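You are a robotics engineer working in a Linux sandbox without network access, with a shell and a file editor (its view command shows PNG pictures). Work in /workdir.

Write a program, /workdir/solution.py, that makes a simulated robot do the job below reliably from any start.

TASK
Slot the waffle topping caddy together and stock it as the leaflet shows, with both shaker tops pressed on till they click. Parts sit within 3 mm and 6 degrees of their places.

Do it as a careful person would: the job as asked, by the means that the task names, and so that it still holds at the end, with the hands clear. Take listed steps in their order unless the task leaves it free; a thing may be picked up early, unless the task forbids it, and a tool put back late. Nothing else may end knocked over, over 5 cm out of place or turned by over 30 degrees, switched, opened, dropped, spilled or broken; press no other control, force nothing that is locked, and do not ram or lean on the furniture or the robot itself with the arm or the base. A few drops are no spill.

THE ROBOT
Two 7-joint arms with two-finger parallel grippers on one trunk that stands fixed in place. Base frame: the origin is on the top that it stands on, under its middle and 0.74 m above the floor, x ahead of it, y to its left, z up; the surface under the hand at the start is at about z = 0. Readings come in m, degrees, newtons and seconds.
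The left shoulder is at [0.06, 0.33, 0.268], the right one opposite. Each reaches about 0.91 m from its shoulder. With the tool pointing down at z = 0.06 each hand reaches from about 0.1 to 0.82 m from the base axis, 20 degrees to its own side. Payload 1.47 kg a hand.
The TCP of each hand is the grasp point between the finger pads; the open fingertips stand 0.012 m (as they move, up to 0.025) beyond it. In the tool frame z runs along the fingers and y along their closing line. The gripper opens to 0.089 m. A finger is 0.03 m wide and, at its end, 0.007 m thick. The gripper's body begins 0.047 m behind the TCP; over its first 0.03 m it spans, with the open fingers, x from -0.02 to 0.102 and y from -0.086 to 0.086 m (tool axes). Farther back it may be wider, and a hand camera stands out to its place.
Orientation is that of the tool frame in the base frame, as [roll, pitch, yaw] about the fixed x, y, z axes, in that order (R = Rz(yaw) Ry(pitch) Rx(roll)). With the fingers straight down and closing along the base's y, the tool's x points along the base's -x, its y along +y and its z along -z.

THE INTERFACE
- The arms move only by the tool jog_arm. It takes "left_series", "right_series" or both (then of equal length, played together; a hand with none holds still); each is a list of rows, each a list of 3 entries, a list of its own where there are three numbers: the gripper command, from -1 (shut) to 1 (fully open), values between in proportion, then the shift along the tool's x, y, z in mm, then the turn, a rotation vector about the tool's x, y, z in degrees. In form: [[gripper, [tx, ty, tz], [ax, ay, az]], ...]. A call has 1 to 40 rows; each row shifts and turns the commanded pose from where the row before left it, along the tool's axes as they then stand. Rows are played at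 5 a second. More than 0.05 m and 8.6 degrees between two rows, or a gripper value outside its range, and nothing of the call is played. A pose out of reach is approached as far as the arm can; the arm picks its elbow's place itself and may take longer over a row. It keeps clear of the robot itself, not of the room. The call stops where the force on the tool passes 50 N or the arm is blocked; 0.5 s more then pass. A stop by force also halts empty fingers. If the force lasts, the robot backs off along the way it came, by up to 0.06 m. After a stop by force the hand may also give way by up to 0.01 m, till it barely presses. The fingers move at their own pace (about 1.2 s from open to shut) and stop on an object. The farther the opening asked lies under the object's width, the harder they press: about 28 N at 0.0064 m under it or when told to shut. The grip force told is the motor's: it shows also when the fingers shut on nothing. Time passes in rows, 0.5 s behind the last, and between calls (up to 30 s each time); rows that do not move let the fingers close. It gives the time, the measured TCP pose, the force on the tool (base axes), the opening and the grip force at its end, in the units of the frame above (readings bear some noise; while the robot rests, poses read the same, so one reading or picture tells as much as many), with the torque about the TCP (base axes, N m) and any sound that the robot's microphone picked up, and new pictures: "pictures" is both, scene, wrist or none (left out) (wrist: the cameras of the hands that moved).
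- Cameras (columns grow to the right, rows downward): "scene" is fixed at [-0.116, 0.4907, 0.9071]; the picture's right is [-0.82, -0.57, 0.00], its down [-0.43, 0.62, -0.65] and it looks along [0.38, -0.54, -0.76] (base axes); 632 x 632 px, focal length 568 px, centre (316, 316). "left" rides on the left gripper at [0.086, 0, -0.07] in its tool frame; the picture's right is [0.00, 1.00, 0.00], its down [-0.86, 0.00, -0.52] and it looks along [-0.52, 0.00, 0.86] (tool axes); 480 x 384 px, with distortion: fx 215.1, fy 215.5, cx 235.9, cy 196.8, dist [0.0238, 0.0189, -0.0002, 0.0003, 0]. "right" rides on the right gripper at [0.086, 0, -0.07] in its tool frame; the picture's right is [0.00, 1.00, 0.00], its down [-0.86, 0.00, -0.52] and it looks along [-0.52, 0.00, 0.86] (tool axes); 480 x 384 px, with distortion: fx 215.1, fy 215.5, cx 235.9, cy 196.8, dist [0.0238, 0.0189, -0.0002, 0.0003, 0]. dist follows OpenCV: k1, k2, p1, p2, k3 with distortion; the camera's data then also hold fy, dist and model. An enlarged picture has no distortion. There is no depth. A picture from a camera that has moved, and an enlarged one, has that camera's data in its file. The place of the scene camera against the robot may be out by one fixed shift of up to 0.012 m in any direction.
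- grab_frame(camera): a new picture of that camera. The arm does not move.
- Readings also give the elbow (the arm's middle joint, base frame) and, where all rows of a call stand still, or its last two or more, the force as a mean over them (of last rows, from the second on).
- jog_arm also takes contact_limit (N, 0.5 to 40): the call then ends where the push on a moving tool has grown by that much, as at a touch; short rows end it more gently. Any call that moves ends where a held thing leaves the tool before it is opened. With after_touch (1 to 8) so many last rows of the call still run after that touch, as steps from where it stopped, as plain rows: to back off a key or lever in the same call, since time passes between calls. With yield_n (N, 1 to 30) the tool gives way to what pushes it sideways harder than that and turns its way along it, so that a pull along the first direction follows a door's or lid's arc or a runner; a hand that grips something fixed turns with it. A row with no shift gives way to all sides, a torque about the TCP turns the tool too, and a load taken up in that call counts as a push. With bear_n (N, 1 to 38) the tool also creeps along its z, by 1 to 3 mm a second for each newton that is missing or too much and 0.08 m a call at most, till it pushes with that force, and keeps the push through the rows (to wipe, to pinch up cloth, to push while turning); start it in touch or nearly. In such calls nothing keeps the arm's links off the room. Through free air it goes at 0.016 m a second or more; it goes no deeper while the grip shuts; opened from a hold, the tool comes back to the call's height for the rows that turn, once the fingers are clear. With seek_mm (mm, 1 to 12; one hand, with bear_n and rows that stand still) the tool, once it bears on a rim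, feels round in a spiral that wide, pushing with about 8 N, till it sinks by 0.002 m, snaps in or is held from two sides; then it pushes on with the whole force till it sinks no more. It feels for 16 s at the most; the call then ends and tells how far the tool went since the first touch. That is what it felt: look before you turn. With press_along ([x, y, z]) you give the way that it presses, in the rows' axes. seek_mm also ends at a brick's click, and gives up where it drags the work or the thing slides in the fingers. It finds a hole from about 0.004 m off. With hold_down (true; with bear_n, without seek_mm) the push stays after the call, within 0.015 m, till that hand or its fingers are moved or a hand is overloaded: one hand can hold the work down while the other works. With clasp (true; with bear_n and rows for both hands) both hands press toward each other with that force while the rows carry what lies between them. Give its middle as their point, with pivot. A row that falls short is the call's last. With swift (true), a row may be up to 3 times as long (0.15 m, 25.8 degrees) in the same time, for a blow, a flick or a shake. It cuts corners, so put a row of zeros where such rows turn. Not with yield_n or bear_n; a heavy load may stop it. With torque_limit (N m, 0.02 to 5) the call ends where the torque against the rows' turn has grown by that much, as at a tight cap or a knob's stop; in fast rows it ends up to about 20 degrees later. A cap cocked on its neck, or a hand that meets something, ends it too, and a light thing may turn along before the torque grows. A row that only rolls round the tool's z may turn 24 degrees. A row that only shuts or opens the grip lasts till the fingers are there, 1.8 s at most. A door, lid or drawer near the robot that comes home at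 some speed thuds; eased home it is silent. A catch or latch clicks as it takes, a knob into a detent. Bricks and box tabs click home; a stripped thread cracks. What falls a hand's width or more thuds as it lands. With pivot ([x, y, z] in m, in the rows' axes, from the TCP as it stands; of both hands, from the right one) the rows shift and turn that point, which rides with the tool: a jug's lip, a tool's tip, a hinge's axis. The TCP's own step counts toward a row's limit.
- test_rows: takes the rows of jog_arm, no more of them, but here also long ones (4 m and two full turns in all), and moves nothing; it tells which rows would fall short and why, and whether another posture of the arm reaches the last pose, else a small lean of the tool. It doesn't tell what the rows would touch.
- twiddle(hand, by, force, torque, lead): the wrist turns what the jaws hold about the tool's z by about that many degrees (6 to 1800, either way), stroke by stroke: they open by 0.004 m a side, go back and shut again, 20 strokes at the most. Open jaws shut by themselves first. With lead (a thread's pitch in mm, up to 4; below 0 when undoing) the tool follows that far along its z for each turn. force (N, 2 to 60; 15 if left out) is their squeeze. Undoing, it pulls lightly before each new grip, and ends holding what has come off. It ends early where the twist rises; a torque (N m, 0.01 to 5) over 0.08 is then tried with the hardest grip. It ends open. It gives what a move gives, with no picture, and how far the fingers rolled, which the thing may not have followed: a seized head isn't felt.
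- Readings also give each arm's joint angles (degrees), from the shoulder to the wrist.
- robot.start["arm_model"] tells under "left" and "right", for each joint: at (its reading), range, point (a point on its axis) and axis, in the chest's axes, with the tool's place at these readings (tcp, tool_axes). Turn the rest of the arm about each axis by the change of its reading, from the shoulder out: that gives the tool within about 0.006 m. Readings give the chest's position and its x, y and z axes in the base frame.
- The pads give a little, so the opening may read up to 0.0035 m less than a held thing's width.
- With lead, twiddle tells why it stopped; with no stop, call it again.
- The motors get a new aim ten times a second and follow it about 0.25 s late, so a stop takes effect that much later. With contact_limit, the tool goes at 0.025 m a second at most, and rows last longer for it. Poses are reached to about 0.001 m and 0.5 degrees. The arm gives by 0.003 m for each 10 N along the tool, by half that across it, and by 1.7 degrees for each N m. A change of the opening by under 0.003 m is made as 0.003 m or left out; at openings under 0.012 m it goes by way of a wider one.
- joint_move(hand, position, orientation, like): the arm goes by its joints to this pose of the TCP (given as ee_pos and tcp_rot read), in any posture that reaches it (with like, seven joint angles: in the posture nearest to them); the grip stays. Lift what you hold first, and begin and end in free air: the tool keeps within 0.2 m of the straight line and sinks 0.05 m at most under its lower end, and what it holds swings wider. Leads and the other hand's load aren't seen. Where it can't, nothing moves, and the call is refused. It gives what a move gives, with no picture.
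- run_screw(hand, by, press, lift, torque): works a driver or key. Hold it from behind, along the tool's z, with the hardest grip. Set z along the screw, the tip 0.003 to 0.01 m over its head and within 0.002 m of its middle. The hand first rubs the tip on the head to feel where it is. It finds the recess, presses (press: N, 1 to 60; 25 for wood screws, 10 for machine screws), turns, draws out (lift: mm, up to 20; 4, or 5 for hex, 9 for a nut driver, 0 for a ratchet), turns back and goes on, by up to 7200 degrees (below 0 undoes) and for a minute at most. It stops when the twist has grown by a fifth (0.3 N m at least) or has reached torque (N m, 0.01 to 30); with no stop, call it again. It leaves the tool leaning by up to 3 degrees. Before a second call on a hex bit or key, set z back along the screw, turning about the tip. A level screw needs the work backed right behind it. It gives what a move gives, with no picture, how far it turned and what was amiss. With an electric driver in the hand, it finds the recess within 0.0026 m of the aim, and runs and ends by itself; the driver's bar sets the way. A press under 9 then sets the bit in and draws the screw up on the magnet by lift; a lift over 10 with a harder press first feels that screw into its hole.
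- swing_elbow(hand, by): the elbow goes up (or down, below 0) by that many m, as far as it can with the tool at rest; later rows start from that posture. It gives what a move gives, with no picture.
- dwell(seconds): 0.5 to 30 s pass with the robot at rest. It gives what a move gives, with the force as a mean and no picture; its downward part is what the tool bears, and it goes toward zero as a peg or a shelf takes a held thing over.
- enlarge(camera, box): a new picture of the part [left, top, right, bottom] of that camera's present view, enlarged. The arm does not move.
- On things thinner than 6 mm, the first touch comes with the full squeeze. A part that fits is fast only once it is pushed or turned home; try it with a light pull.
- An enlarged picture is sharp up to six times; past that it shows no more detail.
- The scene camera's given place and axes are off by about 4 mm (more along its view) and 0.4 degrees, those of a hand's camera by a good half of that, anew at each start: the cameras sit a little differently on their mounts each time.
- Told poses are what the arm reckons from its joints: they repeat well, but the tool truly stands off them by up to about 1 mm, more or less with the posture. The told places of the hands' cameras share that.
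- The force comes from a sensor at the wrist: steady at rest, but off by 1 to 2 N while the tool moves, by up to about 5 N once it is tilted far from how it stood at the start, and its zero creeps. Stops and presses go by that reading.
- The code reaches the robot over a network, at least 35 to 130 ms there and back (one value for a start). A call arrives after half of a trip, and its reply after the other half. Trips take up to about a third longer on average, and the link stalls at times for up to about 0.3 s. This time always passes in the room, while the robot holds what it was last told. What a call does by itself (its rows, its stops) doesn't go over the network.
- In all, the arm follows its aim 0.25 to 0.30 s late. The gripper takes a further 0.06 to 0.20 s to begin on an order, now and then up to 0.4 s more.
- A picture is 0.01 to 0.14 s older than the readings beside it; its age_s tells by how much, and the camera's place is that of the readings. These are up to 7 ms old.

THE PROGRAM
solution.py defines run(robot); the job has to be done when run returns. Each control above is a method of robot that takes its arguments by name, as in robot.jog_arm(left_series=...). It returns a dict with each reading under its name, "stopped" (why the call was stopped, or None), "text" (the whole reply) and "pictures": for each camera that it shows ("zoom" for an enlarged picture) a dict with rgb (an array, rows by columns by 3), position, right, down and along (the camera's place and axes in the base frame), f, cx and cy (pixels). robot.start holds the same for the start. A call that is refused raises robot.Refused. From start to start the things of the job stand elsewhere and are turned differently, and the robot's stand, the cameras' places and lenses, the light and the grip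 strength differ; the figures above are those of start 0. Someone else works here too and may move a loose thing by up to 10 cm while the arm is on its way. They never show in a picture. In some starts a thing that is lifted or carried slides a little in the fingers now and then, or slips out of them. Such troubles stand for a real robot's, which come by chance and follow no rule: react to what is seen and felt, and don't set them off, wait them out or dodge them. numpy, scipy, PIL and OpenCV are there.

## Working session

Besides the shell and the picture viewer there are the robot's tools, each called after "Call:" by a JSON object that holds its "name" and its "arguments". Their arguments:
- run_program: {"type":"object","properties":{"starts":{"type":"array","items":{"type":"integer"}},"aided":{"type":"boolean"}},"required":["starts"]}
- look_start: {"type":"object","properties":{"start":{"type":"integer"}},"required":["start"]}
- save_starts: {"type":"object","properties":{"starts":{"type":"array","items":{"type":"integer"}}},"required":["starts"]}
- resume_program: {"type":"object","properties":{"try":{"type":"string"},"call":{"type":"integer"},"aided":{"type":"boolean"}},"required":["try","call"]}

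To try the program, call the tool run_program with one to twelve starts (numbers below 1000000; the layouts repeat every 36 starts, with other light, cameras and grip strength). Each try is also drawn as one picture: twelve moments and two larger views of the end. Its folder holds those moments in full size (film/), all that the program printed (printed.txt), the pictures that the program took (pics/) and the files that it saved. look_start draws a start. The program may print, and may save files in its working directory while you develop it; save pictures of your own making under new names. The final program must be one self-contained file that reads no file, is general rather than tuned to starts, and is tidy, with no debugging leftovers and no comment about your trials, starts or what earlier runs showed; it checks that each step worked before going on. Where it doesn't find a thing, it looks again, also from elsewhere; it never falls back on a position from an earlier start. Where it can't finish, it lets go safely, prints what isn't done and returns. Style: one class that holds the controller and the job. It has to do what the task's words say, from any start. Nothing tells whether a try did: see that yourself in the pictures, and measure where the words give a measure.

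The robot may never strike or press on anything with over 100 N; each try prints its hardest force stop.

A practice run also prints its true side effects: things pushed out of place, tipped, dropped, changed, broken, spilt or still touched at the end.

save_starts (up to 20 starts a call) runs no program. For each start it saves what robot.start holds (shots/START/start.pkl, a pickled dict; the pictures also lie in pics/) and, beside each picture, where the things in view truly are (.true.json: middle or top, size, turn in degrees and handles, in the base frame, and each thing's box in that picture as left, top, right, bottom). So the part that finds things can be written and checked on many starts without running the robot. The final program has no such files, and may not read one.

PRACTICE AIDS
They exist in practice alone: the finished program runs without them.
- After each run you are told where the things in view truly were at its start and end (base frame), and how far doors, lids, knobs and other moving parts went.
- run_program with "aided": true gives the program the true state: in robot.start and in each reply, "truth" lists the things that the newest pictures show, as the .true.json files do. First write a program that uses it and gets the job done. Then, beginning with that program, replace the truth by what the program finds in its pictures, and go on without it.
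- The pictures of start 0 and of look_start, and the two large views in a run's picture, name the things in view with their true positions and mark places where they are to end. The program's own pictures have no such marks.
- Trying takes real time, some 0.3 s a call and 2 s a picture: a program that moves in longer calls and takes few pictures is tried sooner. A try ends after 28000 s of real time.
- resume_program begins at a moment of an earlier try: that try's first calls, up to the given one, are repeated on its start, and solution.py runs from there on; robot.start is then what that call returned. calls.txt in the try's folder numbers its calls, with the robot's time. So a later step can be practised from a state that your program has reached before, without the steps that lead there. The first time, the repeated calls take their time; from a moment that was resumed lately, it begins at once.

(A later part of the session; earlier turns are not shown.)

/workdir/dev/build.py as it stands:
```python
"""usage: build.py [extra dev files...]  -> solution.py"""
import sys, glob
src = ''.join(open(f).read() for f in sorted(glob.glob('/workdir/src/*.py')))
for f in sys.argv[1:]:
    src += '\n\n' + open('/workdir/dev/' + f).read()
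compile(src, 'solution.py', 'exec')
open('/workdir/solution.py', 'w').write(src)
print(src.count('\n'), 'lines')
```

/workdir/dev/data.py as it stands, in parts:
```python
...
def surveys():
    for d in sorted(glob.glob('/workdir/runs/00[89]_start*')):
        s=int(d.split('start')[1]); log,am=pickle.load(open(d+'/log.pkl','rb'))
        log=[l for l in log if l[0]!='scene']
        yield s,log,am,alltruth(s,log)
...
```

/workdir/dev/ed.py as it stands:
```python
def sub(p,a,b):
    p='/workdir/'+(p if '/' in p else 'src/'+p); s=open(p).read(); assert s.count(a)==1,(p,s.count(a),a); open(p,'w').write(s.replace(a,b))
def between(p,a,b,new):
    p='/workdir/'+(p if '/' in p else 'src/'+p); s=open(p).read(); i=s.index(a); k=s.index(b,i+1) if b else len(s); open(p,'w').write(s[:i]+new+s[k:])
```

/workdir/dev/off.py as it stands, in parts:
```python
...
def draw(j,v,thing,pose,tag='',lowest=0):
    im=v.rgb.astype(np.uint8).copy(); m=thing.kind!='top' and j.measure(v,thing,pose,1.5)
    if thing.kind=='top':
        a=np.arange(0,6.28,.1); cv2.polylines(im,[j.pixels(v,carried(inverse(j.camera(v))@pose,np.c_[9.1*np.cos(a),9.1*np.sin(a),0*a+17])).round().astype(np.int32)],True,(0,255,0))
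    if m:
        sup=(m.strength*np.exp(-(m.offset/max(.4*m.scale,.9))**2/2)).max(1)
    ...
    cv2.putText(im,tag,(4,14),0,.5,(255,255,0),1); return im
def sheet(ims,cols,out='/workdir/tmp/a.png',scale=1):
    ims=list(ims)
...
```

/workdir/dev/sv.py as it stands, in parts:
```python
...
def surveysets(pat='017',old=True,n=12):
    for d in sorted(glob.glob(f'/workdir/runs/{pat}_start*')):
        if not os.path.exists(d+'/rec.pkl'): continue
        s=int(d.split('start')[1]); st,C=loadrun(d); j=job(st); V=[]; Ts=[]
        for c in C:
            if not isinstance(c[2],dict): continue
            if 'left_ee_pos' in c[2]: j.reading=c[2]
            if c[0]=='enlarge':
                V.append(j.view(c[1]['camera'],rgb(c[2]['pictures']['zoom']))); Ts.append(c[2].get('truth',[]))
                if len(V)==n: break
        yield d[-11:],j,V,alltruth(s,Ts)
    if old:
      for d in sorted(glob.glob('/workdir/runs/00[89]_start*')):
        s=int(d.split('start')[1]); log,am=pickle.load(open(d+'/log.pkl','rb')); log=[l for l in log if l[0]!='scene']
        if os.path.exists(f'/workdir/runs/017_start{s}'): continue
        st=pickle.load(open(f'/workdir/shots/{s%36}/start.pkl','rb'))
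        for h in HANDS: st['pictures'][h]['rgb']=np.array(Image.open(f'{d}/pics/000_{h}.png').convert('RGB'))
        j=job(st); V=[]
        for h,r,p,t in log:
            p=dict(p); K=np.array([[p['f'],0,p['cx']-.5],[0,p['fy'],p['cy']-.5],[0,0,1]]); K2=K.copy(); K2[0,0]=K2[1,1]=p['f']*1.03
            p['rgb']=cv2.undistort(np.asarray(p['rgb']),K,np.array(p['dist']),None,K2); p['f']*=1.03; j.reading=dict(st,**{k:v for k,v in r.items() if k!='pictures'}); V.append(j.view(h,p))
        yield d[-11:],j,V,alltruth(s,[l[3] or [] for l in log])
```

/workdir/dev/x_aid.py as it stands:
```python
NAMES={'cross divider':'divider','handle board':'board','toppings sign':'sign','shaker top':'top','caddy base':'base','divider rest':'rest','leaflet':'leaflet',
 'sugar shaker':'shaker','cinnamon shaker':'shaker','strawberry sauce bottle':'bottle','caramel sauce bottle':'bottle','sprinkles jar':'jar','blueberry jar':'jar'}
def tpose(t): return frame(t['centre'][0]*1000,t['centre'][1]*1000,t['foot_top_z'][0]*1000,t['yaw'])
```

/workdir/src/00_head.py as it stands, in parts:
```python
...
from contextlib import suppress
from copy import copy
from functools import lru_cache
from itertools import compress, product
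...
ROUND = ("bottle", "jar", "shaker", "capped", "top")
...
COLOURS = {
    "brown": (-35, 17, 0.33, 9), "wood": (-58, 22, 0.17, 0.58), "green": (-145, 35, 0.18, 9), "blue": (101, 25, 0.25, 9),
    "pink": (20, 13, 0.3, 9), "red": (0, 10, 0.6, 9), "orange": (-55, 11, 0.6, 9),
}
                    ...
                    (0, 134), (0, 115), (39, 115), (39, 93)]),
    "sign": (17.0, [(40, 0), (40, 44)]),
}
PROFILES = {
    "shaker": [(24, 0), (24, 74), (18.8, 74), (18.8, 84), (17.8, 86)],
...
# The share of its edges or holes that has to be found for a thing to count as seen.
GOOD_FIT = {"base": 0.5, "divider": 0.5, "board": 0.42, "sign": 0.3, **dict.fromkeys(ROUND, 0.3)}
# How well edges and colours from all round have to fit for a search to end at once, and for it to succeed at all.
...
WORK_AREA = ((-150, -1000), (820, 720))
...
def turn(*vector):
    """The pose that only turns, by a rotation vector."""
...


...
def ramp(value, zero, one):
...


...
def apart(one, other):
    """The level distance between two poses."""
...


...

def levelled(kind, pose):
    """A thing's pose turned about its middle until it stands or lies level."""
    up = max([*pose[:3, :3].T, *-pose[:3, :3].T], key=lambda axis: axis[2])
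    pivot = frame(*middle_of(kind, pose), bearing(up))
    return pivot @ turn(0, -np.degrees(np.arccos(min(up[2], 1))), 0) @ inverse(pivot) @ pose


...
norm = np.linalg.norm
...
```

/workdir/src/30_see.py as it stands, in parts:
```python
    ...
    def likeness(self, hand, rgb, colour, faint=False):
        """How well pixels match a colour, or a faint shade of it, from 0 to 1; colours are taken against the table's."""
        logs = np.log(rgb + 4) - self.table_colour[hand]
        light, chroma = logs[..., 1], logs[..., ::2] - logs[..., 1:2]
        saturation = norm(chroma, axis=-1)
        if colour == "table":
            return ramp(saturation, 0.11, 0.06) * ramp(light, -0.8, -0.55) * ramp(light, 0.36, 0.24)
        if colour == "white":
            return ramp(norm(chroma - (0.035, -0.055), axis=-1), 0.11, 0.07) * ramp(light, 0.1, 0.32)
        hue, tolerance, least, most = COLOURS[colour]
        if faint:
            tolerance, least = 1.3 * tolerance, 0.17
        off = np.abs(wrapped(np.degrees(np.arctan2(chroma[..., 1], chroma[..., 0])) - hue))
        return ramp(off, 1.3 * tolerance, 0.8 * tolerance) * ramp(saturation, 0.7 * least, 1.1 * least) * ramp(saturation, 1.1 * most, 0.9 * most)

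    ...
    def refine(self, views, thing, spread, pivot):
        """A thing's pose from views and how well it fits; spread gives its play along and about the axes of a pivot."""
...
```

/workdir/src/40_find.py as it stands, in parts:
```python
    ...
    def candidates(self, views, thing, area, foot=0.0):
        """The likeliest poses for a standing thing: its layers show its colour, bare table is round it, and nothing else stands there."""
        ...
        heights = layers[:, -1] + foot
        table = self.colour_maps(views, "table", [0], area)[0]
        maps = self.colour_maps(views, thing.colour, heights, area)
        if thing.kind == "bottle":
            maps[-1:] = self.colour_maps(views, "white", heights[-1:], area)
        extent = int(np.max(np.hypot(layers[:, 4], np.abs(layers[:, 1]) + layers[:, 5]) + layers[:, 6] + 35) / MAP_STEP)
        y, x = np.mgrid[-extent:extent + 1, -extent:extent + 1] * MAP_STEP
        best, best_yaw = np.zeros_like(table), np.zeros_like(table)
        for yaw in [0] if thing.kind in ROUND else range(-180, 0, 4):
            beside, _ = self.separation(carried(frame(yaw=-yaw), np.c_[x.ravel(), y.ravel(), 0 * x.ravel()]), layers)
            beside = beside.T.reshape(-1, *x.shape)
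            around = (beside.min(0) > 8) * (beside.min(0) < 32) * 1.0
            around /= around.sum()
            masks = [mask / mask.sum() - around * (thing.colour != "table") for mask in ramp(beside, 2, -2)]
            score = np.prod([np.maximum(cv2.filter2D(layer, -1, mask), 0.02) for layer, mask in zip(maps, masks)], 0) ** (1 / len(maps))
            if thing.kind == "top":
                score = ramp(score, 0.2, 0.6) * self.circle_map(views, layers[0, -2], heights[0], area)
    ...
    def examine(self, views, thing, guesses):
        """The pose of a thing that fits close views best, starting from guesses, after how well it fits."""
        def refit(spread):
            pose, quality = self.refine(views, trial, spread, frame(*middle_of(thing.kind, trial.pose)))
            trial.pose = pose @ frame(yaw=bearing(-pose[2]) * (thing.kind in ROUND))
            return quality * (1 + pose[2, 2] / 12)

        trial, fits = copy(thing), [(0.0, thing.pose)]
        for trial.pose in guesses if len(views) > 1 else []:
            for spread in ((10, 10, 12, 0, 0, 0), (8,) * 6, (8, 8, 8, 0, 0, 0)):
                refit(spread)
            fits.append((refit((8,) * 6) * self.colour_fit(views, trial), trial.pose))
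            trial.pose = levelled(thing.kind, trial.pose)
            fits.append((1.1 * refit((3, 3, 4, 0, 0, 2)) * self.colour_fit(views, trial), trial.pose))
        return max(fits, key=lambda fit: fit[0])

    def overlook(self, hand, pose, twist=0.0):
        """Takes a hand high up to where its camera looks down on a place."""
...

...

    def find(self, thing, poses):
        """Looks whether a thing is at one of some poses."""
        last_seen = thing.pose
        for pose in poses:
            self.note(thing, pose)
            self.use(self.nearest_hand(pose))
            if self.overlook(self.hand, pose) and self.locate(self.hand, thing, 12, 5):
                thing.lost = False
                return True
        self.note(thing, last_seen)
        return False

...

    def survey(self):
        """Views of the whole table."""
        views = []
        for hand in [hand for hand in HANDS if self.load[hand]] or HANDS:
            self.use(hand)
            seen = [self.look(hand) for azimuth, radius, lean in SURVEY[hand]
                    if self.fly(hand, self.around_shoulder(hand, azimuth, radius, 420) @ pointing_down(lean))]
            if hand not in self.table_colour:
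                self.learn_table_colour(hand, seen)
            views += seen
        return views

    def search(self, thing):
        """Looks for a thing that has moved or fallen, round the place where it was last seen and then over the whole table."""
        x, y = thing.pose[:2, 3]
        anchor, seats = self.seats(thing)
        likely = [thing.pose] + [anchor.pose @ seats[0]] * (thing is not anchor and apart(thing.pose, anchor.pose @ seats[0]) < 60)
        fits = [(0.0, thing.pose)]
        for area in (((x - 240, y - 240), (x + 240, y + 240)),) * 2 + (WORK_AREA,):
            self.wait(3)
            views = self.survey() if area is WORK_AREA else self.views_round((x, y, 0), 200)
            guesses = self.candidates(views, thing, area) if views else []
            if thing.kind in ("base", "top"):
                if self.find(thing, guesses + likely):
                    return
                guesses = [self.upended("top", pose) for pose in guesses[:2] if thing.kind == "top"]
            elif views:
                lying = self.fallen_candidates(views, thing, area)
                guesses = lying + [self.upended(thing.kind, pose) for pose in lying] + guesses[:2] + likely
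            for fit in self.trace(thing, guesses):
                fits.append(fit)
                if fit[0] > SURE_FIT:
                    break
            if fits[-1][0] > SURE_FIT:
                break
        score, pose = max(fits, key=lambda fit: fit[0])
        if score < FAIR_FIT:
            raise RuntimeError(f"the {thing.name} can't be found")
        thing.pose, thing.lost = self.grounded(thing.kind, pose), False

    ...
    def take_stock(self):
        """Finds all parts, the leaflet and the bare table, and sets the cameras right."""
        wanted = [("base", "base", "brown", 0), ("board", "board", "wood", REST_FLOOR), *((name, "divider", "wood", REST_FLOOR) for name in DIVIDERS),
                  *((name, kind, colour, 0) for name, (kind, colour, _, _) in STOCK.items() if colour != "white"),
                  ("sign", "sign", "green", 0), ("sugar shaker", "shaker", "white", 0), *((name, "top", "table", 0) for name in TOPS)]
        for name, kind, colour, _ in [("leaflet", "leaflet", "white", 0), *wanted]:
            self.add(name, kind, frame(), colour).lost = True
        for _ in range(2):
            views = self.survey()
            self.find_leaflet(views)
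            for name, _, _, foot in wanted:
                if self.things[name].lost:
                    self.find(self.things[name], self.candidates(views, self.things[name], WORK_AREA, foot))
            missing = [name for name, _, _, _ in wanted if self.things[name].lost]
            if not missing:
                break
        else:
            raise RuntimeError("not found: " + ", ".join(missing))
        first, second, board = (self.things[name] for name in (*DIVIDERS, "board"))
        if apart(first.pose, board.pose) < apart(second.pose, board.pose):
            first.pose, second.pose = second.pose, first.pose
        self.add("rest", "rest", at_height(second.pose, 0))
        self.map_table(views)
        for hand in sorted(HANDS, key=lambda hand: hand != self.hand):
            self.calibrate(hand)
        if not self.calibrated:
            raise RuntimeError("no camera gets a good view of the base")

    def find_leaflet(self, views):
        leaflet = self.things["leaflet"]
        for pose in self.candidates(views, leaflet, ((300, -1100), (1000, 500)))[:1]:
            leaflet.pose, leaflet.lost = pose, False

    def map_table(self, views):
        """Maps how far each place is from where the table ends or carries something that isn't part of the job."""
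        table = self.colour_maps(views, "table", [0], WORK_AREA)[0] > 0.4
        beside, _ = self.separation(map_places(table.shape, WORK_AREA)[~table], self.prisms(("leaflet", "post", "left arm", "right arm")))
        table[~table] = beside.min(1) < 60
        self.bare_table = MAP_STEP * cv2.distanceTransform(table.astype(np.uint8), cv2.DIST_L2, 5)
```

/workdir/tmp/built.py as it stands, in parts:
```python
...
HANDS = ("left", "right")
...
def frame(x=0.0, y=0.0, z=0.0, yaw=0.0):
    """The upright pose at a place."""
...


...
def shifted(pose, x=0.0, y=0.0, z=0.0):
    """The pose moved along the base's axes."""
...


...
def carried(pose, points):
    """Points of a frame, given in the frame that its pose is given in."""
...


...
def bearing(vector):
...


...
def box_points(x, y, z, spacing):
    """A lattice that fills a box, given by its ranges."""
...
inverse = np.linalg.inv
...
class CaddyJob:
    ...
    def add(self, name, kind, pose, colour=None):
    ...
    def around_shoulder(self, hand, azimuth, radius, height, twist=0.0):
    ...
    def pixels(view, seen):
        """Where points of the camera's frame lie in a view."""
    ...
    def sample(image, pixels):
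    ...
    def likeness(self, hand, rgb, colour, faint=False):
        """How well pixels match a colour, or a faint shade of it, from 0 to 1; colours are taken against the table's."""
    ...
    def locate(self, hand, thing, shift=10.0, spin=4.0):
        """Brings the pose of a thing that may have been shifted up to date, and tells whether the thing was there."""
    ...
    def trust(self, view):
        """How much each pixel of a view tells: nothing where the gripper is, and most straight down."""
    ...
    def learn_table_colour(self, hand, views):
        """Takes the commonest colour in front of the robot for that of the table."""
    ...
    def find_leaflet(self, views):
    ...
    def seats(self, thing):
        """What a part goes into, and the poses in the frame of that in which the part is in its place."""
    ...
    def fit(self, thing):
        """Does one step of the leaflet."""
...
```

View /workdir/tmp/a.png

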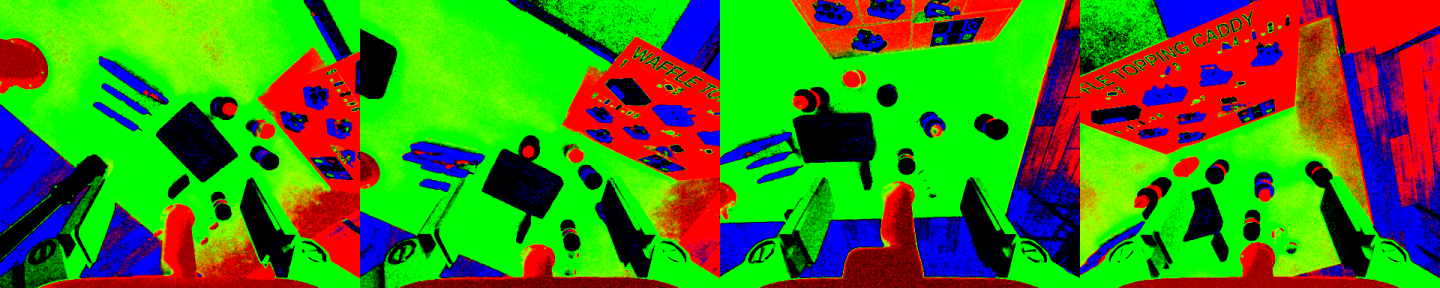

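```bash
cd /workdir && cat > dev/t16.py <<'E'
"""cache all surveys -> tmp/surveys.pkl"""
exec(open('/workdir/dev/off.py').read()); exec(open('/workdir/dev/sv.py').read())
def allsurveys():
    for pat,old in (('02[3-9]',False),('0[3-9]?',False),('xxx',True)):
        for tag,j,V,T in surveysets(pat,old):
            if len(V)<12 and not old: continue
            for h in HANDS: j.learn_table_colour(h,[v for v in V if v.hand==h])
            yield tag,j,V,T
E
sed -i "s/        if os.path.exists(f'\/workdir\/runs\/017_start{s}'): continue//; /for h in HANDS: st\['pictures'\]\[h\]\['rgb'\]=np.array(Image.open/d" dev/sv.py
cat > tmp/q.py <<'E'
exec(open('/workdir/dev/t16.py').read())
for tag,j,V,T in allsurveys():
    th=j.add('leaflet','leaflet',frame(),'white'); th.lost=True; j.find_leaflet(V)
    t=[t for t in T if t['name']=='leaflet' and t['centre'][1]<.45]
    if not t: print(tag,'no truth'); continue
    p=tpose(t[0]); e=inverse(p)@th.pose; out=[]
    sug=tpose([t for t in T if t['name'][:5]=='sugar'][0])
    for P in (carried(p,[(x,-98+.555*z,z) for x in range(-200,201,20) for z in range(10,250,20)]),carried(sug,box_points((-9,9),(-9,9),(86,86),4)),box_points((100,700),(-750,300),(0,0),30)):
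        A=[]
        for v in V:
            px=j.pixels(v,carried(inverse(v.told),P)); ok=np.all((px>2)&(px<(476,380)),1); ok&=j.sample(j.trust(v),px[None])[0]>.3
            l=np.log(j.sample(v.rgb,px[None])[0]+4)-j.table_colour[v.hand]; A.append(np.c_[l[:,1],l[:,0]-l[:,2],j.likeness(v.hand,j.sample(v.rgb,px[None])[0],'white')][ok])
        A=np.vstack(A); out.append(f"{np.mean(A[:,2]):.2f} {np.percentile(A[A[:,2]>.5,1],[20,50,80])}")
    print(tag[:3],tag[-2:],np.round(e[:2,3]),round(bearing(e[:,0])),t[0]['yaw'],*out)
E
time python tmp/q.py 2>&1 | tail -75
```

```text
023 41 [ 1. -0.] 1 -85.0 0.55 [0.12 0.12 0.13] 1.00 [0.07 0.08 0.08] 0.11 [0.07 0.12 0.13]
023 45 [2. 6.] 1 -85.0 0.65 [0.11 0.12 0.13] 1.00 [0.07 0.07 0.08] 0.19 [0.09 0.12 0.15]
023 48 [ 0. -1.] 4 -96.0 0.58 [0.1  0.11 0.12] 1.00 [0.05 0.05 0.06] 0.26 [0.02 0.11 0.16]
023 49 [2. 5.] 1 -93.0 0.62 [0.1  0.12 0.13] 1.00 [0.07 0.07 0.08] 0.24 [-0.    0.06  0.12]
023 50 [6. 2.] 0 -92.0 0.67 [0.13 0.14 0.15] 1.00 [0.09 0.1  0.1 ] 0.23 [0.02 0.13 0.15]
023 52 [-2.  7.] 2 -90.0 0.64 [0.1  0.11 0.12] 1.00 [0.02 0.04 0.05] 0.28 [-0.01  0.1   0.13]
023 54 [ 7. -0.] 0 -88.0 0.68 [0.1  0.11 0.12] 1.00 [0.06 0.06 0.06] 0.16 [0.03 0.1  0.12]
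023 55 [0. 5.] 2 -90.0 0.63 [0.11 0.11 0.12] 1.00 [0.05 0.05 0.06] 0.13 [0.08 0.11 0.12]
023 56 [-1. -2.] 3 -91.0 0.67 [0.1  0.11 0.13] 1.00 [0.06 0.07 0.07] 0.22 [0.08 0.11 0.15]
023 58 [ 0. -5.] 3 -83.0 0.67 [0.1  0.11 0.12] 1.00 [0.07 0.08 0.08] 0.22 [0.04 0.11 0.16]
023 59 [ 4. -7.] 1 -81.0 0.67 [0.1  0.11 0.11] 0.99 [0.06 0.07 0.07] 0.16 [0.01 0.11 0.12]
023 70 [0. 1.] 2 -86.0 0.68 [0.09 0.11 0.12] 1.00 [0.01 0.02 0.04] 0.09 [0.02 0.1  0.12]
024 48 [ 1. -5.] 4 -96.0 0.56 [0.1  0.11 0.12] 1.00 [0.04 0.05 0.06] 0.26 [0.05 0.11 0.16]
024 60 [ 0. 11.] 0 -100.0 0.61 [0.11 0.12 0.12] 1.00 [0.06 0.06 0.07] 0.17 [0.08 0.12 0.12]
024 61 [-2.  2.] -1 -91.0 0.68 [0.1  0.11 0.12] 1.00 [0.06 0.07 0.07] 0.21 [0.09 0.11 0.12]
024 62 [1. 4.] 2 -94.0 0.62 [0.12 0.13 0.15] 1.00 [0.07 0.08 0.09] 0.28 [0.   0.12 0.16]
024 63 [0. 4.] 1 -85.0 0.53 [0.1  0.11 0.13] 0.80 [0.02 0.03 0.03] 0.20 [0.08 0.11 0.16]
024 64 [2. 5.] 0 -92.0 0.62 [0.1  0.11 0.12] 1.00 [0.05 0.06 0.07] 0.29 [0.01 0.1  0.14]
024 66 [3. 4.] 2 -90.0 0.64 [0.11 0.12 0.12] 1.00 [0.05 0.06 0.07] 0.22 [0.09 0.12 0.16]
024 67 [-2.  3.] 3 -87.0 0.70 [0.09 0.1  0.11] 1.00 [0.05 0.05 0.06] 0.25 [0.01 0.1  0.16]
024 68 [ 8. -1.] 0 -84.0 0.71 [0.1  0.1  0.11] 1.00 [0.06 0.06 0.07] 0.19 [-0.    0.1   0.12]
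024 69 [-2. -9.] 3 -83.0 0.63 [0.11 0.12 0.12] 1.00 [0.06 0.06 0.06] 0.16 [0.09 0.12 0.15]
025 72 [3. 4.] 2 -94.0 0.71 [0.09 0.1  0.11] 1.00 [0.06 0.06 0.07] 0.21 [0.08 0.1  0.13]
025 73 [13. 11.] 4 -84.0 0.50 [0.1  0.12 0.13] 1.00 [0.04 0.05 0.06] 0.07 [0.01 0.11 0.12]
025 74 [-2. 10.] -2 -94.0 0.61 [0.06 0.1  0.11] 1.00 [0.05 0.06 0.06] 0.19 [0.04 0.1  0.11]
025 75 [8. 5.] 0 -92.0 0.60 [0.12 0.13 0.14] 0.98 [0.07 0.07 0.08] 0.23 [0.08 0.13 0.15]
025 76 [-0.  0.] -1 -91.0 0.66 [0.08 0.09 0.1 ] 1.00 [0.04 0.05 0.06] 0.21 [0.01 0.09 0.14]
025 77 [-7. -3.] 1 -85.0 0.63 [0.1  0.11 0.12] 0.91 [0.02 0.04 0.06] 0.17 [-0.01  0.09  0.12]
025 78 [-130.   28.] -43 -85.0 0.55 [0.13 0.13 0.15] 1.00 [0.07 0.07 0.08] 0.10 [-0.    0.09  0.14]
025 79 [-91.  34.] 68 -84.0 0.69 [0.08 0.09 0.1 ] 1.00 [0.05 0.05 0.06] 0.23 [-0.02  0.02  0.09]
008 37 [12. -1.] 4 -84.0 0.62 [0.11 0.11 0.12] 0.83 [0.07 0.07 0.08] 0.13 [-0.01  0.    0.11]
008 53 [-0.  5.] -1 -95.0 0.65 [0.1  0.11 0.11] 1.00 [0.06 0.06 0.07] 0.17 [0.07 0.1  0.11]
009 38 [3. 6.] -2 -94.0 0.58 [0.1  0.11 0.12] 1.00 [0.07 0.07 0.08] 0.26 [0.09 0.11 0.14]
009 40 [ 0. -4.] 3 -91.0 0.62 [0.12 0.12 0.13] 0.99 [0.09 0.09 0.1 ] 0.21 [0.06 0.12 0.14]
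009 42 [ 8. -4.] 5 -85.0 0.62 [0.13 0.14 0.15] 1.00 [0.09 0.09 0.1 ] 0.07 [0.01 0.13 0.14]
009 43 [-2.  4.] 0 -84.0 0.66 [0.11 0.12 0.13] 1.00 [0.08 0.09 0.09] 0.22 [-0.02  0.08  0.12]
009 47 [-6.  6.] 1 -89.0 0.64 [0.1  0.11 0.12] 1.00 [0.06 0.06 0.07] 0.24 [0.02 0.1  0.15]
009 51 [8. 2.] -3 -85.0 0.57 [0.1  0.11 0.12] 0.99 [-0.    0.02  0.06] 0.14 [0.08 0.11 0.12]
009 57 [9. 2.] 2 -94.0 0.64 [0.11 0.12 0.13] 1.00 [0.07 0.08 0.08] 0.15 [0.08 0.11 0.13]
009 58 [-0. -9.] 3 -83.0 0.58 [0.1  0.12 0.12] 1.00 [0.08 0.08 0.08] 0.20 [0.02 0.11 0.14]
009 65 [-0.  1.] -1 -95.0 0.68 [0.09 0.1  0.11] 0.99 [0.06 0.06 0.07] 0.18 [0.03 0.1  0.11]
009 70 [4. 1.] 2 -86.0 0.62 [0.1  0.11 0.12] 1.00 [0.05 0.06 0.06] 0.09 [-0.    0.09  0.12]
real	0m38.256s
user	0m35.876s
sys	0m2.692s
```

```bash
cd /workdir && cat > tmp/e.py <<'E'
exec(open('/workdir/dev/ed.py').read())
sub('00_head.py','''    "sign": (17.0, [(40, 0), (40, 44)]),
''','''    "sign": (17.0, [(40, 0), (40, 44)]),
    "leaflet": (1.0, [(210, 0), (210, 300)]),
''')
sub('30_see.py','''        hue, tolerance, least, most = COLOURS[colour]''','''        if colour == "cream":
            return ramp(norm(chroma - (0.04, -0.08), axis=-1), 0.07, 0.04) * ramp(light, -0.1, 0.15)
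        hue, tolerance, least, most = COLOURS[colour]''')
sub('40_find.py','("leaflet", "leaflet", "white", 0)','("leaflet", "leaflet", "cream", 0)')
sub('40_find.py','for yaw in [0] if thing.kind in ROUND else range(-180, 0, 4):','for yaw in [0] if thing.kind in ROUND else range(-120, -59, 3) if thing.kind == "leaflet" else range(-180, 0, 4):')
between('40_find.py','    def find_leaflet(','    def map_table(','''    def find_leaflet(self, views):
        """Finds the leaflet, which leans back and faces the robot, so that the arms can keep clear of it."""
        leaflet, fits = self.things["leaflet"], []
        for pose in self.candidates(views, leaflet, ((300, -1100), (1000, 500))):
            page = pose @ frame(y=-98) @ turn(-29, 0, 0)
            found, quality = self.refine(views, posed(leaflet, page), (16, 16, 0, 0, 0, 5), pose)
            fits.append((quality, found @ inverse(page) @ pose))
        self.fits = fits
        if fits:
            leaflet.pose, leaflet.lost = max(fits, key=lambda fit: fit[0])[1], False

''')
sub('00_head.py','''def levelled(''','''def posed(thing, pose):
    """A stand-in for a thing at another pose."""
    return SimpleNamespace(**{**vars(thing), "pose": pose})


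def levelled(''')
sub('40_find.py','trial, fits = copy(thing), [','trial, fits = posed(thing, None), [')
sub('00_head.py','from copy import copy\n','')
E
python tmp/e.py
cat > tmp/q.py <<'E'
exec(open('/workdir/dev/t16.py').read())
ims=[]
for tag,j,V,T in allsurveys():
    th=j.add('leaflet','leaflet',frame(),'cream'); th.lost=True; j.find_leaflet(V)
    t=[t for t in T if t['name']=='leaflet' and t['centre'][1]<.45]
    p=tpose(t[0]); e=inverse(p)@th.pose; out=[]
    print(tag[-2:],np.round(e[:2,3]),round(bearing(e[:,0]),1),np.array([f[0] for f in j.fits]),end=' | ')
    if tag[-2:] in('78','79'): ims+=[draw(j,V[k],th,th.pose@frame(y=-98)@turn(-29,0,0)) for k in(6,8)]
print(t[0]); sheet(ims,2,scale=1.3)
E
time python tmp/q.py 2>&1 | tail -75
```

```text
41 [1. 4.] 0.9 [0.57 0.33] | 45 [-0.  6.] 0.3 [0.55 0.26] | 48 [2. 0.] -0.1 [0.6  0.24] | 49 [-1.  4.] 0.2 [0.63 0.37] | 50 [-0.  3.] -0.0 [0.65 0.39] | 52 [4. 8.] -0.6 [0.61 0.37] | 54 [1. 5.] 0.3 [0.58 0.36] | 55 [-1.  5.] 0.4 [0.56 0.34] | 56 [0. 3.] 0.0 [0.62 0.41] | 58 [-0.  1.] -0.3 [0.56 0.29] | 59 [3. 1.] 0.4 [0.55 0.35] | 70 [-0.  6.] 0.3 [0.82 0.17 0.2 ] | 48 [2. 0.] -0.1 [0.6  0.24] | 60 [-2.  5.] 0.3 [0.53 0.31 0.3 ] | 61 [-3. -1.] -0.1 [0.64 0.15] | 62 [-1.  4.] -0.0 [0.53 0.35] | 63 [0. 1.] 0.5 [0.69 0.38] | 64 [1. 2.] 0.3 [0.65 0.39] | 66 [3. 5.] 0.3 [0.69 0.44] | 67 [0. 5.] 0.4 [0.59 0.3 ] | 68 [-1.  3.] -0.4 [0.76 0.3 ] | 69 [-0.  1.] 0.3 [0.66 0.35] | 72 [-1.  4.] 0.5 [0.58 0.35] | 73 [5. 7.] -0.2 [0.55 0.2  0.16] | 74 [2. 3.] -0.5 [0.56 0.13] | 75 [2. 0.] 0.4 [0.67 0.2 ] | 76 [-0. -2.] 0.3 [0.56 0.35] | 77 [-1.  1.] 0.3 [0.58 0.33] | 78 [0. 2.] -0.0 [0.68 0.19] | 79 [1. 2.] -0.3 [0.6 0.2] | 37 [2. 0.] -0.3 [0.62 0.14] | 53 [3. 1.] -0.5 [0.63 0.31] | 38 [1. 1.] -0.4 [0.62 0.13] | 40 [-1.  0.] -0.9 [0.57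 0.34] | 42 [0. 5.] 0.1 [0.78 0.39] | 43 [ 4. -1.] -0.6 [0.61 0.18] | 47 [-1.  2.] -0.2 [0.63 0.31] | 51 [-1.  0.] -0.3 [0.58 0.22 0.28] | 57 [ 2. -1.] -0.1 [0.54 0.35] | 58 [-0.  0.] -0.5 [0.55 0.28] | 65 [1. 4.] 0.4 [0.6  0.34] | 70 [-0.  6.] 0.3 [0.81 0.16] | {'name': 'leaflet', 'centre': [0.663, -0.668, 0.133], 'size': [0.42, 0.193, 0.265], 'yaw': -86.0, 'tilt': 0, 'foot_top_z': [0.0, 0.265]}
real	0m47.048s
user	1m5.112s
sys	0m2.119s
```

View /workdir/tmp/a.png

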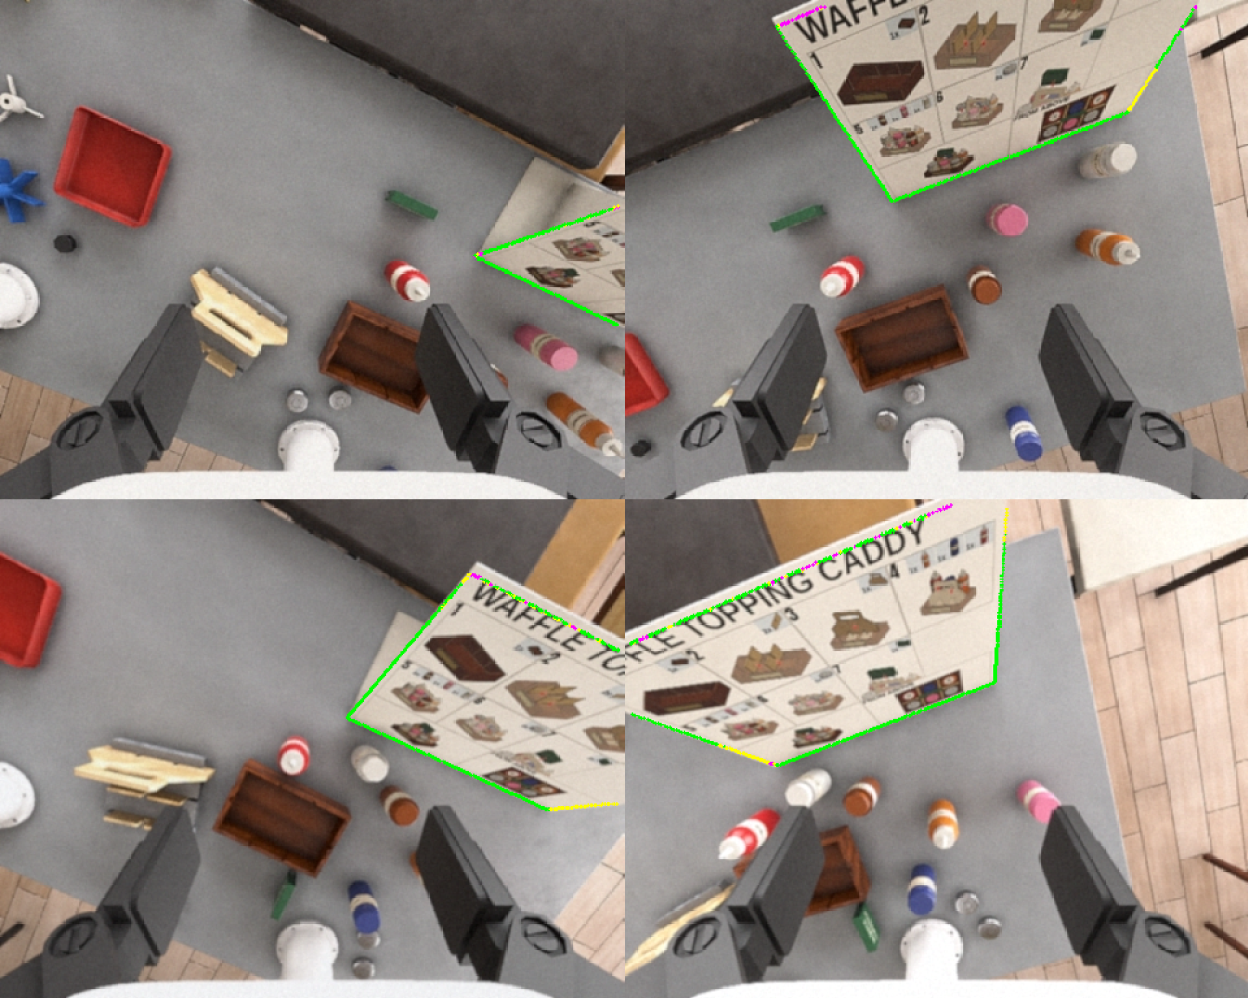

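```bash
cd /workdir && cat > tmp/e.py <<'E'
exec(open('/workdir/dev/ed.py').read())
sub('00_head.py','(210, 300)','(210, 304)')
sub('00_head.py','"sign": 0.3, **dict.fromkeys(ROUND, 0.3)}','"sign": 0.3, **dict.fromkeys(ROUND, 0.3), "shaker": 0.35}')
sub('40_find.py','        self.fits = fits\n','')
sub('40_find.py','''        likely = [thing.pose] + [anchor.pose @ seats[0]] * (thing is not anchor and apart(thing.pose, anchor.pose @ seats[0]) < 60)
''','''        likely = [thing.pose]
        if thing is not anchor and apart(thing.pose, anchor.pose @ seats[0]) < 60:
            likely.append(anchor.pose @ seats[0])
''')
E
python tmp/e.py
cat > dev/t3.py <<'E'
exec(open('/workdir/dev/t16.py').read())
W=[('caddy base','base','brown',0),('handle board','board','wood',5),('cross divider','divider','wood',5),('cross divider','divider','wood',5),('blueberry jar','jar','blue',0),('strawberry sauce bottle','bottle','red',0),('caramel sauce bottle','bottle','orange',0),('sprinkles jar','jar','pink',0),('cinnamon shaker','shaker','brown',0),('toppings sign','sign','green',0),('sugar shaker','shaker','white',0),('shaker top','top','table',0),('shaker top','top','table',0)]
N=0
for tag,j,V,T in allsurveys():
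    if sys.argv[1:] and tag[:3] not in sys.argv[1:]: continue
    th=j.add('leaflet','leaflet',frame(),'cream'); th.lost=True; j.find_leaflet(V); out=[]; N+=1
    e=min(apart(tpose(t),th.pose) for t in T if t['name']=='leaflet')
    if e>10: out.append(f'leaflet {e:.0f}')
    for i,(n,k,c,z) in enumerate(W):
        th=j.add(f'{n}{i}',k,frame(),c); th.lost=True
        F=j.candidates(V,th,WORK_AREA,z); P=[tpose(t) for t in T if t['name']==n]
        E=[min(apart(p,q) for q in P) for p in F]; good=[a for a,e in enumerate(E) if e<11]
        if good: th.pose=F[good[0]]; th.lost=False
        if not good or good[0]: out.append(f"{n}: rank {good[:1]} {[np.round(p[:2,3]).tolist() for p in F[:2]]} {np.round(E)}")
    if out: print(tag,*out,flush=True)
print(N)
E
time python dev/t3.py
```

```text
023_start55 shaker top: rank [] [[210.0, 228.0], [318.0, 328.0]] [ 14. 161. 298. 447. 230.]
023_start59 shaker top: rank [] [[350.0, -380.0], [358.0, 304.0]] [ 12. 472. 864. 881. 470.]
024_start64 sugar shaker: rank [] [[354.0, -172.0], [50.0, 660.0]] [ 11. 875. 773.]
025_start74 sugar shaker: rank [] [[74.0, -72.0], [54.0, 660.0]] [ 15. 724. 620. 491.]
025_start78 sugar shaker: rank [1] [[558.0, 720.0], [534.0, -740.0]] [1458.    3. 1477.  168. 1170.]
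008_start37 shaker top: rank [1] [[214.0, 276.0], [66.0, -428.0]] [ 718.    2.    5. 1021. 1094.] shaker top: rank [1] [[214.0, 276.0], [82.0, -544.0]] [ 718.    5. 1021. 1094.  341.]
008_start53 shaker top: rank [2] [[262.0, 504.0], [242.0, 132.0]] [731. 397.   3. 512. 474.]
009_start40 shaker top: rank [2] [[386.0, 256.0], [274.0, 632.0]] [442. 800.   3. 464. 566.]
009_start43 shaker top: rank [1] [[222.0, 456.0], [66.0, -456.0]] [884.  10.  11. 434. 570.] shaker top: rank [] [[222.0, 456.0], [142.0, -436.0]] [884.  11. 434. 570. 742.]
009_start58 cross divider: rank [] [[234.0, 344.0], [-150.0, 64.0]] [ 11. 437.  53. 372. 364.]
009_start65 shaker top: rank [] [[306.0, 536.0], [290.0, -284.0]] [621.  12. 370. 444. 641.]
42
real	6m47.083s
user	7m20.130s
sys	0m9.685s
```

```bash
cd /workdir && cat > tmp/e.py <<'E'
exec(open('/workdir/dev/ed.py').read())
sub('40_find.py','''    def find(self, thing, poses):
        """Looks whether a thing is at one of some poses."""''','''    def find(self, thing, poses, aside=0.0):
        """Looks, from above or from aside, whether a thing is at one of some poses."""''')
sub('40_find.py','if self.overlook(self.hand, pose) and self.locate(self.hand, thing, 12, 5):','if self.overlook(self.hand, shifted(pose, y=aside)) and self.locate(self.hand, thing, 14, 5):')
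sub('40_find.py','''    def survey(self):
        """Views of the whole table."""''','''    def survey(self, swing=0.0):
        """Views of the whole table, from places that are swung round the shoulders by some angle."""''')
sub('40_find.py','self.around_shoulder(hand, azimuth, radius, 420)','self.around_shoulder(hand, azimuth + swing, radius, 420)')
between('40_find.py','        for _ in range(2):\n            views = self.survey()','            missing =','''        views = []
        for side in (0, 1, -1):
            views += self.survey(11 * side)
            self.find_leaflet(views)
            for name, _, _, foot in wanted:
                if self.things[name].lost:
                    self.find(self.things[name], self.candidates(views, self.things[name], WORK_AREA, foot), 120 * side)
''')
E
python tmp/e.py; python dev/build.py x_rec.py x_aid.py x5.py x8.py; python -m pyflakes --version 2>&1 | head -1; python -c "import pylint" 2>&1; grep -n "EXAMINE\|SEARCH\|TROUBLE" runs/025_start7[4-7]/log.txt | cut -c1-140
```

```text
1787 lines
python3.13: No module named pyflakes
Traceback (most recent call last):
  File "<string>", line 1, in <module>
    import pylint
ModuleNotFoundError: No module named 'pylint'
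runs/025_start74/log.txt:52:314 TROUBLE RuntimeError: DROPPED board tip=False
runs/025_start74/log.txt:53:315 SEARCH board
runs/025_start74/log.txt:68:    def search(self,thing): self.L('SEARCH',thing.name); super().search(thing)
runs/025_start75/log.txt:67:366 TROUBLE RuntimeError: DROPPED board tip=False
runs/025_start75/log.txt:68:367 SEARCH board
runs/025_start75/log.txt:83:    def search(self,thing): self.L('SEARCH',thing.name); super().search(thing)
runs/025_start76/log.txt:23:209 TROUBLE RuntimeError: DROPPED first divider tip=True
runs/025_start76/log.txt:24:212 SEARCH first divider
runs/025_start76/log.txt:39:    def search(self,thing): self.L('SEARCH',thing.name); super().search(thing)
runs/025_start77/log.txt:49:298 TROUBLE RuntimeError: DROPPED board tip=False
runs/025_start77/log.txt:50:299 SEARCH board
runs/025_start77/log.txt:65:    def search(self,thing): self.L('SEARCH',thing.name); super().search(thing)
```

Call:
{"name": "run_program", "arguments": {"starts": [76,74], "aided": true}}

```text
start 76: the program ran to its end; ended at 273 s after 184 calls; force stops 0; side effects: none; picture: runs/026_start76/film.png
truly, at the start (base frame, m): cross divider middle [0.34, 0.315, 0.028], turned -74.0 degrees; cross divider middle [0.393, 0.33, 0.028], turned -74.0 degrees; handle board middle [0.446, 0.346, 0.072], turned -74.0 degrees; toppings sign middle [0.192, 0.214, 0.022], turned -112.0 degrees; sugar shaker middle [0.379, -0.165, 0.043], turned 22.0 degrees; cinnamon shaker middle [0.182, -0.182, 0.043], turned 112.0 degrees; strawberry sauce bottle middle [0.377, -0.248, 0.065], turned 157.0 degrees; caramel sauce bottle middle [0.368, -0.35, 0.065], turned 50.0 degrees; sprinkles jar middle [0.28, -0.268, 0.044], turned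 -106.0 degrees; blueberry jar middle [0.496, 0.072, 0.044], turned -18.0 degrees; shaker top middle [0.261, -0.168, 0.009], turned 105.0 degrees; shaker top middle [0.103, -0.157, 0.009], turned -91.0 degrees; divider rest middle [0.393, 0.33, 0.011], turned -74.0 degrees; leaflet middle [0.628, -0.264, 0.133], turned -91.0 degrees; caddy base middle [0.301, 0.024, 0.024], turned -91.0 degrees; scrap tray middle [0.425, 0.586, 0.015], turned -91.0 degrees
truly, at the end (base frame, m): cross divider middle [0.316, 0.223, 0.003], turned -49.0 degrees; cross divider middle [0.393, 0.33, 0.028], turned -74.0 degrees; handle board middle [0.446, 0.346, 0.072], turned -74.0 degrees; toppings sign middle [0.192, 0.214, 0.022], turned -112.0 degrees; sugar shaker middle [0.379, -0.165, 0.043], turned 22.0 degrees; cinnamon shaker middle [0.182, -0.182, 0.043], turned 112.0 degrees; strawberry sauce bottle middle [0.377, -0.248, 0.065], turned 157.0 degrees; caramel sauce bottle middle [0.368, -0.35, 0.065], turned 50.0 degrees; sprinkles jar middle [0.28, -0.268, 0.044], turned -106.0 degrees; blueberry jar middle [0.496, 0.072, 0.044], turned -18.0 degrees; shaker top middle [0.261, -0.168, 0.009], turned 105.0 degrees; shaker top middle [0.103, -0.157, 0.009], turned -91.0 degrees
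Stopped, as all attempts with the first divider failed. Not done: first divider, second divider, board, blueberry jar, strawberry bottle, caramel bottle, sprinkles jar, sugar shaker, cinnamon shaker, first shaker top, second shaker top, sign.

start 74: the program ran to its end; ended at 1375 s after 990 calls; force stops 0; side effects: none; picture: runs/026_start74/film.png
truly, at the start (base frame, m): cross divider middle [0.258, 0.465, 0.028], turned -73.0 degrees; cross divider middle [0.311, 0.481, 0.028], turned -73.0 degrees; handle board middle [0.364, 0.497, 0.072], turned -73.0 degrees; toppings sign middle [0.508, 0.397, 0.022], turned -130.0 degrees; sugar shaker middle [0.086, -0.063, 0.043], turned 97.0 degrees; cinnamon shaker middle [0.484, 0.256, 0.043], turned 34.0 degrees; strawberry sauce bottle middle [0.169, -0.012, 0.065], turned -107.0 degrees; caramel sauce bottle middle [0.087, -0.22, 0.065], turned -145.0 degrees; sprinkles jar middle [0.322, -0.002, 0.044], turned -140.0 degrees; blueberry jar middle [0.384, -0.206, 0.044], turned -90.0 degrees; shaker top middle [0.385, 0.136, 0.009], turned -131.0 degrees; shaker top middle [0.336, -0.093, 0.009], turned 31.0 degrees; divider rest middle [0.311, 0.481, 0.011], turned -73.0 degrees; leaflet middle [0.578, -0.101, 0.133], turned -94.0 degrees; caddy base middle [0.266, 0.203, 0.024], turned -94.0 degrees; scrap tray middle [0.419, 0.758, 0.015], turned -94.0 degrees
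truly, at the end (base frame, m): cross divider middle [0.271, 0.237, 0.031], turned 175.0 degrees; cross divider middle [0.266, 0.172, 0.031], turned 175.0 degrees; handle board middle [0.268, 0.204, 0.075], turned 85.0 degrees; toppings sign middle [0.269, 0.203, 0.15], turned 85.0 degrees; sugar shaker middle [0.242, 0.272, 0.051], turned 172.0 degrees; cinnamon shaker middle [0.233, 0.141, 0.051], turned -136.0 degrees; strawberry sauce bottle middle [0.305, 0.266, 0.073], turned -128.0 degrees; caramel sauce bottle middle [0.294, 0.136, 0.073], turned 164.0 degrees; sprinkles jar middle [0.237, 0.207, 0.052], turned -16.0 degrees; blueberry jar middle [0.3, 0.202, 0.052], turned -140.0 degrees; shaker top middle [0.233, 0.141, 0.092], turned 104.0 degrees; shaker top middle [0.242, 0.272, 0.092], turned 161.0 degrees
```

```bash
cd /workdir && python dev/sm.py 026; sed -n '/DROPPED board/,/DONE board/p' runs/026_start74/log.txt | cut -c1-140
```

```text
== 026_start74 done 14 taps 0 1367 s ['1938']
   303 TROUBLE DROPPED board tip=False
   304 SEARCH board
   329 EXAMINE board [66, 67, 68, 69, 70] 7 0.55 slant 90 [254.0, 206.0, 57.0] err [-0.4, -0.1, 1.1] -0.2 TILT 90
   344 FREE board
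   383 TROUBLE the board couldn't be brought to its place in one go
   621 TROUBLE DROPPED sprinkles jar tip=False
   623 SEARCH sprinkles jar
   655 EXAMINE sprinkles jar [113, 114, 115, 116] 5 0.37 slant 94 [132.0, 152.0, 25.0] err [0.1, -0.2, -0.5] TILT 90
   660 FREE sprinkles jar
   703 TROUBLE the sprinkles jar couldn't be brought to its place in one go
   789 TROUBLE the right arm fell short
   960 TROUBLE the sugar shaker has moved
   962 SEARCH sugar shaker
   986 EXAMINE sugar shaker [146, 147, 148, 149, 150] 5 0.33 slant 0 [211.0, -47.0, 44.0] err [0.1, -0.3, -0.7]
   1260 TROUBLE DROPPED sign tip=True
   1263 SEARCH sign
   1286 EXAMINE sign [194, 195, 196, 197, 198] 3 0.45 slant 90 [511.0, 422.0, 8.0] err [-0.5, -0.0, 1.2] -0.4 TILT 90
   1286 FREE sign
   1322 TROUBLE the sign couldn't be brought to its place in one go
   cros -0.6,0.1 z8 | cros -0.4,0.8 z8 | hand 0.0,0.0 z8 | topp 0.9,1.1 z128 | suga -0.5,-0.5 z8 | cinn 0.8,1.9 z8 | stra 0.0,0.2 z8 | cara 0.5,0.5 z8 | spri -0.3,0.2 z8 | blue -0.8,0.8 z8 | shak 0.8,1.9 z83 | shak -0.5,-0.5 z83
== 026_start76 done 0 taps 0 268 s ['349']
   219 TROUBLE DROPPED first divider tip=True
   222 SEARCH first divider
   248 EXAMINE first divider [54, 55, 56, 57, 58] 3 0.46 slant 90 [316.0, 223.0, 3.0] err [-0.1, 0.3, 0.1] -0.1 TILT 90
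   259 FREE first divider
   259 TROUBLE the first divider couldn't be brought to its place in one go
   260 FREE first divider
   260 TROUBLE the first divider couldn't be brought to its place in one go
   261 FREE first divider
   261 TROUBLE the first divider couldn't be brought to its place in one go
   262 FREE first divider
   262 TROUBLE the first divider couldn't be brought to its place in one go
   264 FREE first divider
   264 TROUBLE the first divider couldn't be brought to its place in one go
   265 FREE first divider
   265 TROUBLE the first divider couldn't be brought to its place in one go
   266 FREE first divider
   266 TROUBLE the first divider couldn't be brought to its place in one go
   267 FREE first divider
   267 TROUBLE the first divider couldn't be brought to its place in one go
   268 FREE first divider
   268 TROUBLE the first divider couldn't be brought to its place in one go
   PRINT Stopped, as all attempts with the first divider failed. Not done: first divider, second divider, board, blueberry jar, straw
PRINT Trying again, as DROPPED board tip=False.
303 TROUBLE RuntimeError: DROPPED board tip=False
304 SEARCH board
329 EXAMINE board [66, 67, 68, 69, 70] 7 0.55 slant 90 [254.0, 206.0, 57.0] err [-0.4, -0.1, 1.1] -0.2 TILT 90
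341  #71 l see base q0.67 d [-0.2, 0.0, -0.0] [0.0, 0.0, 0.1] err [-0.0, -1.2, 0.0] 0.3
342  #72 l see cinnamon shaker q0.54 d [-1.0, 1.3, 0.0] [0.0, 0.0, 0.0] err [0.4, 0.4, -0.0]
344  #73 l see second shaker top q1.00 d [0.2, 2.5, 0.0] [0.0, 0.0, 0.0] err [0.4, -0.0, 0.5]
344 FREE board
357 CHOOSE board ('right', 6.0, 0, 'grasp', 6, [190.0, -100.0]) [321.0, 205.0]
357  #74 r see board q0.56 d [-1.6, 0.0, -1.1] [0.0, 0.2, 0.0] err [-1.0, 1.1, 1.1] -0.4 TILT 90
359  #75 r see board q0.56 d [0.1, 0.0, -0.1] [-0.0, -0.0, -0.0] err [-0.9, 1.2, 1.1] -0.3 TILT 90
379   lower 30 4 STOP after 14.3 foot -0.4
PRINT Trying again, as the board couldn't be brought to its place in one go.
383 TROUBLE RuntimeError: the board couldn't be brought to its place in one go
391 CHOOSE board ('right', 2.3, 0, 'grasp', 0, [268.0, 204.0]) [190.0, -100.0]
391  #76 r see board q0.90 d [0.9, -0.9, 0.0] [0.0, 0.0, -0.1] err [0.0, 0.4, 0.0] -0.1
393  #77 r see board q0.90 d [0.0, 0.0, 0.0] [0.0, 0.0, -0.0] err [0.0, 0.4, 0.0] -0.1
401   LOW True [12, 12, 12, 12, 12, 12, 12, 44, 60, 60, 60, 66, 66, 66, 66, 66, 66, 66, 66, 66, 66]
407  #78 r held board q0.88 d [-0.5, 0.2, 0.2] [0.0, 0.2, -0.2] err [-0.3, 0.5, 0.0] -0.0
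407  #79 r see base q0.90 d [1.0, -0.0, 0.0] [0.0, 0.0, -0.2] err [0.1, 0.5, -0.0] 0.1
418   lower 12 3 free foot 46.2
419   lower 33.2 8 STOP after 2.1 foot 44.0
422  #80 r held board q0.89 d [0.3, -0.6, -0.1] [-0.0, -0.2, -0.1] err [-0.2, 0.1, -0.4] -0.0
422  #81 r see base q0.86 d [-1.0, 0.5, 0.0] [0.0, 0.0, -0.1] err [0.0, 0.1, -0.0] 0.0
432   lower 12 3 free foot 46.1
435   lower 33.1 8 free foot 12.1
438   lower 8.1 5 STOP after 4.6 foot 8.1
438   MISS board [0.1, -0.9, 0.1] [-0.3, -0.0, -0.1]
441  #82 r see base q0.87 d [-0.4, -0.3, 0.0] [0.0, 0.0, -0.0] err [0.4, -0.2, -0.0] 0.0
441  #83 r see board q0.93 d [-0.3, -0.7, 0.0] [0.0, 0.0, -0.0] err [0.1, 0.5, 0.0] 0.0
441 DONE board
```

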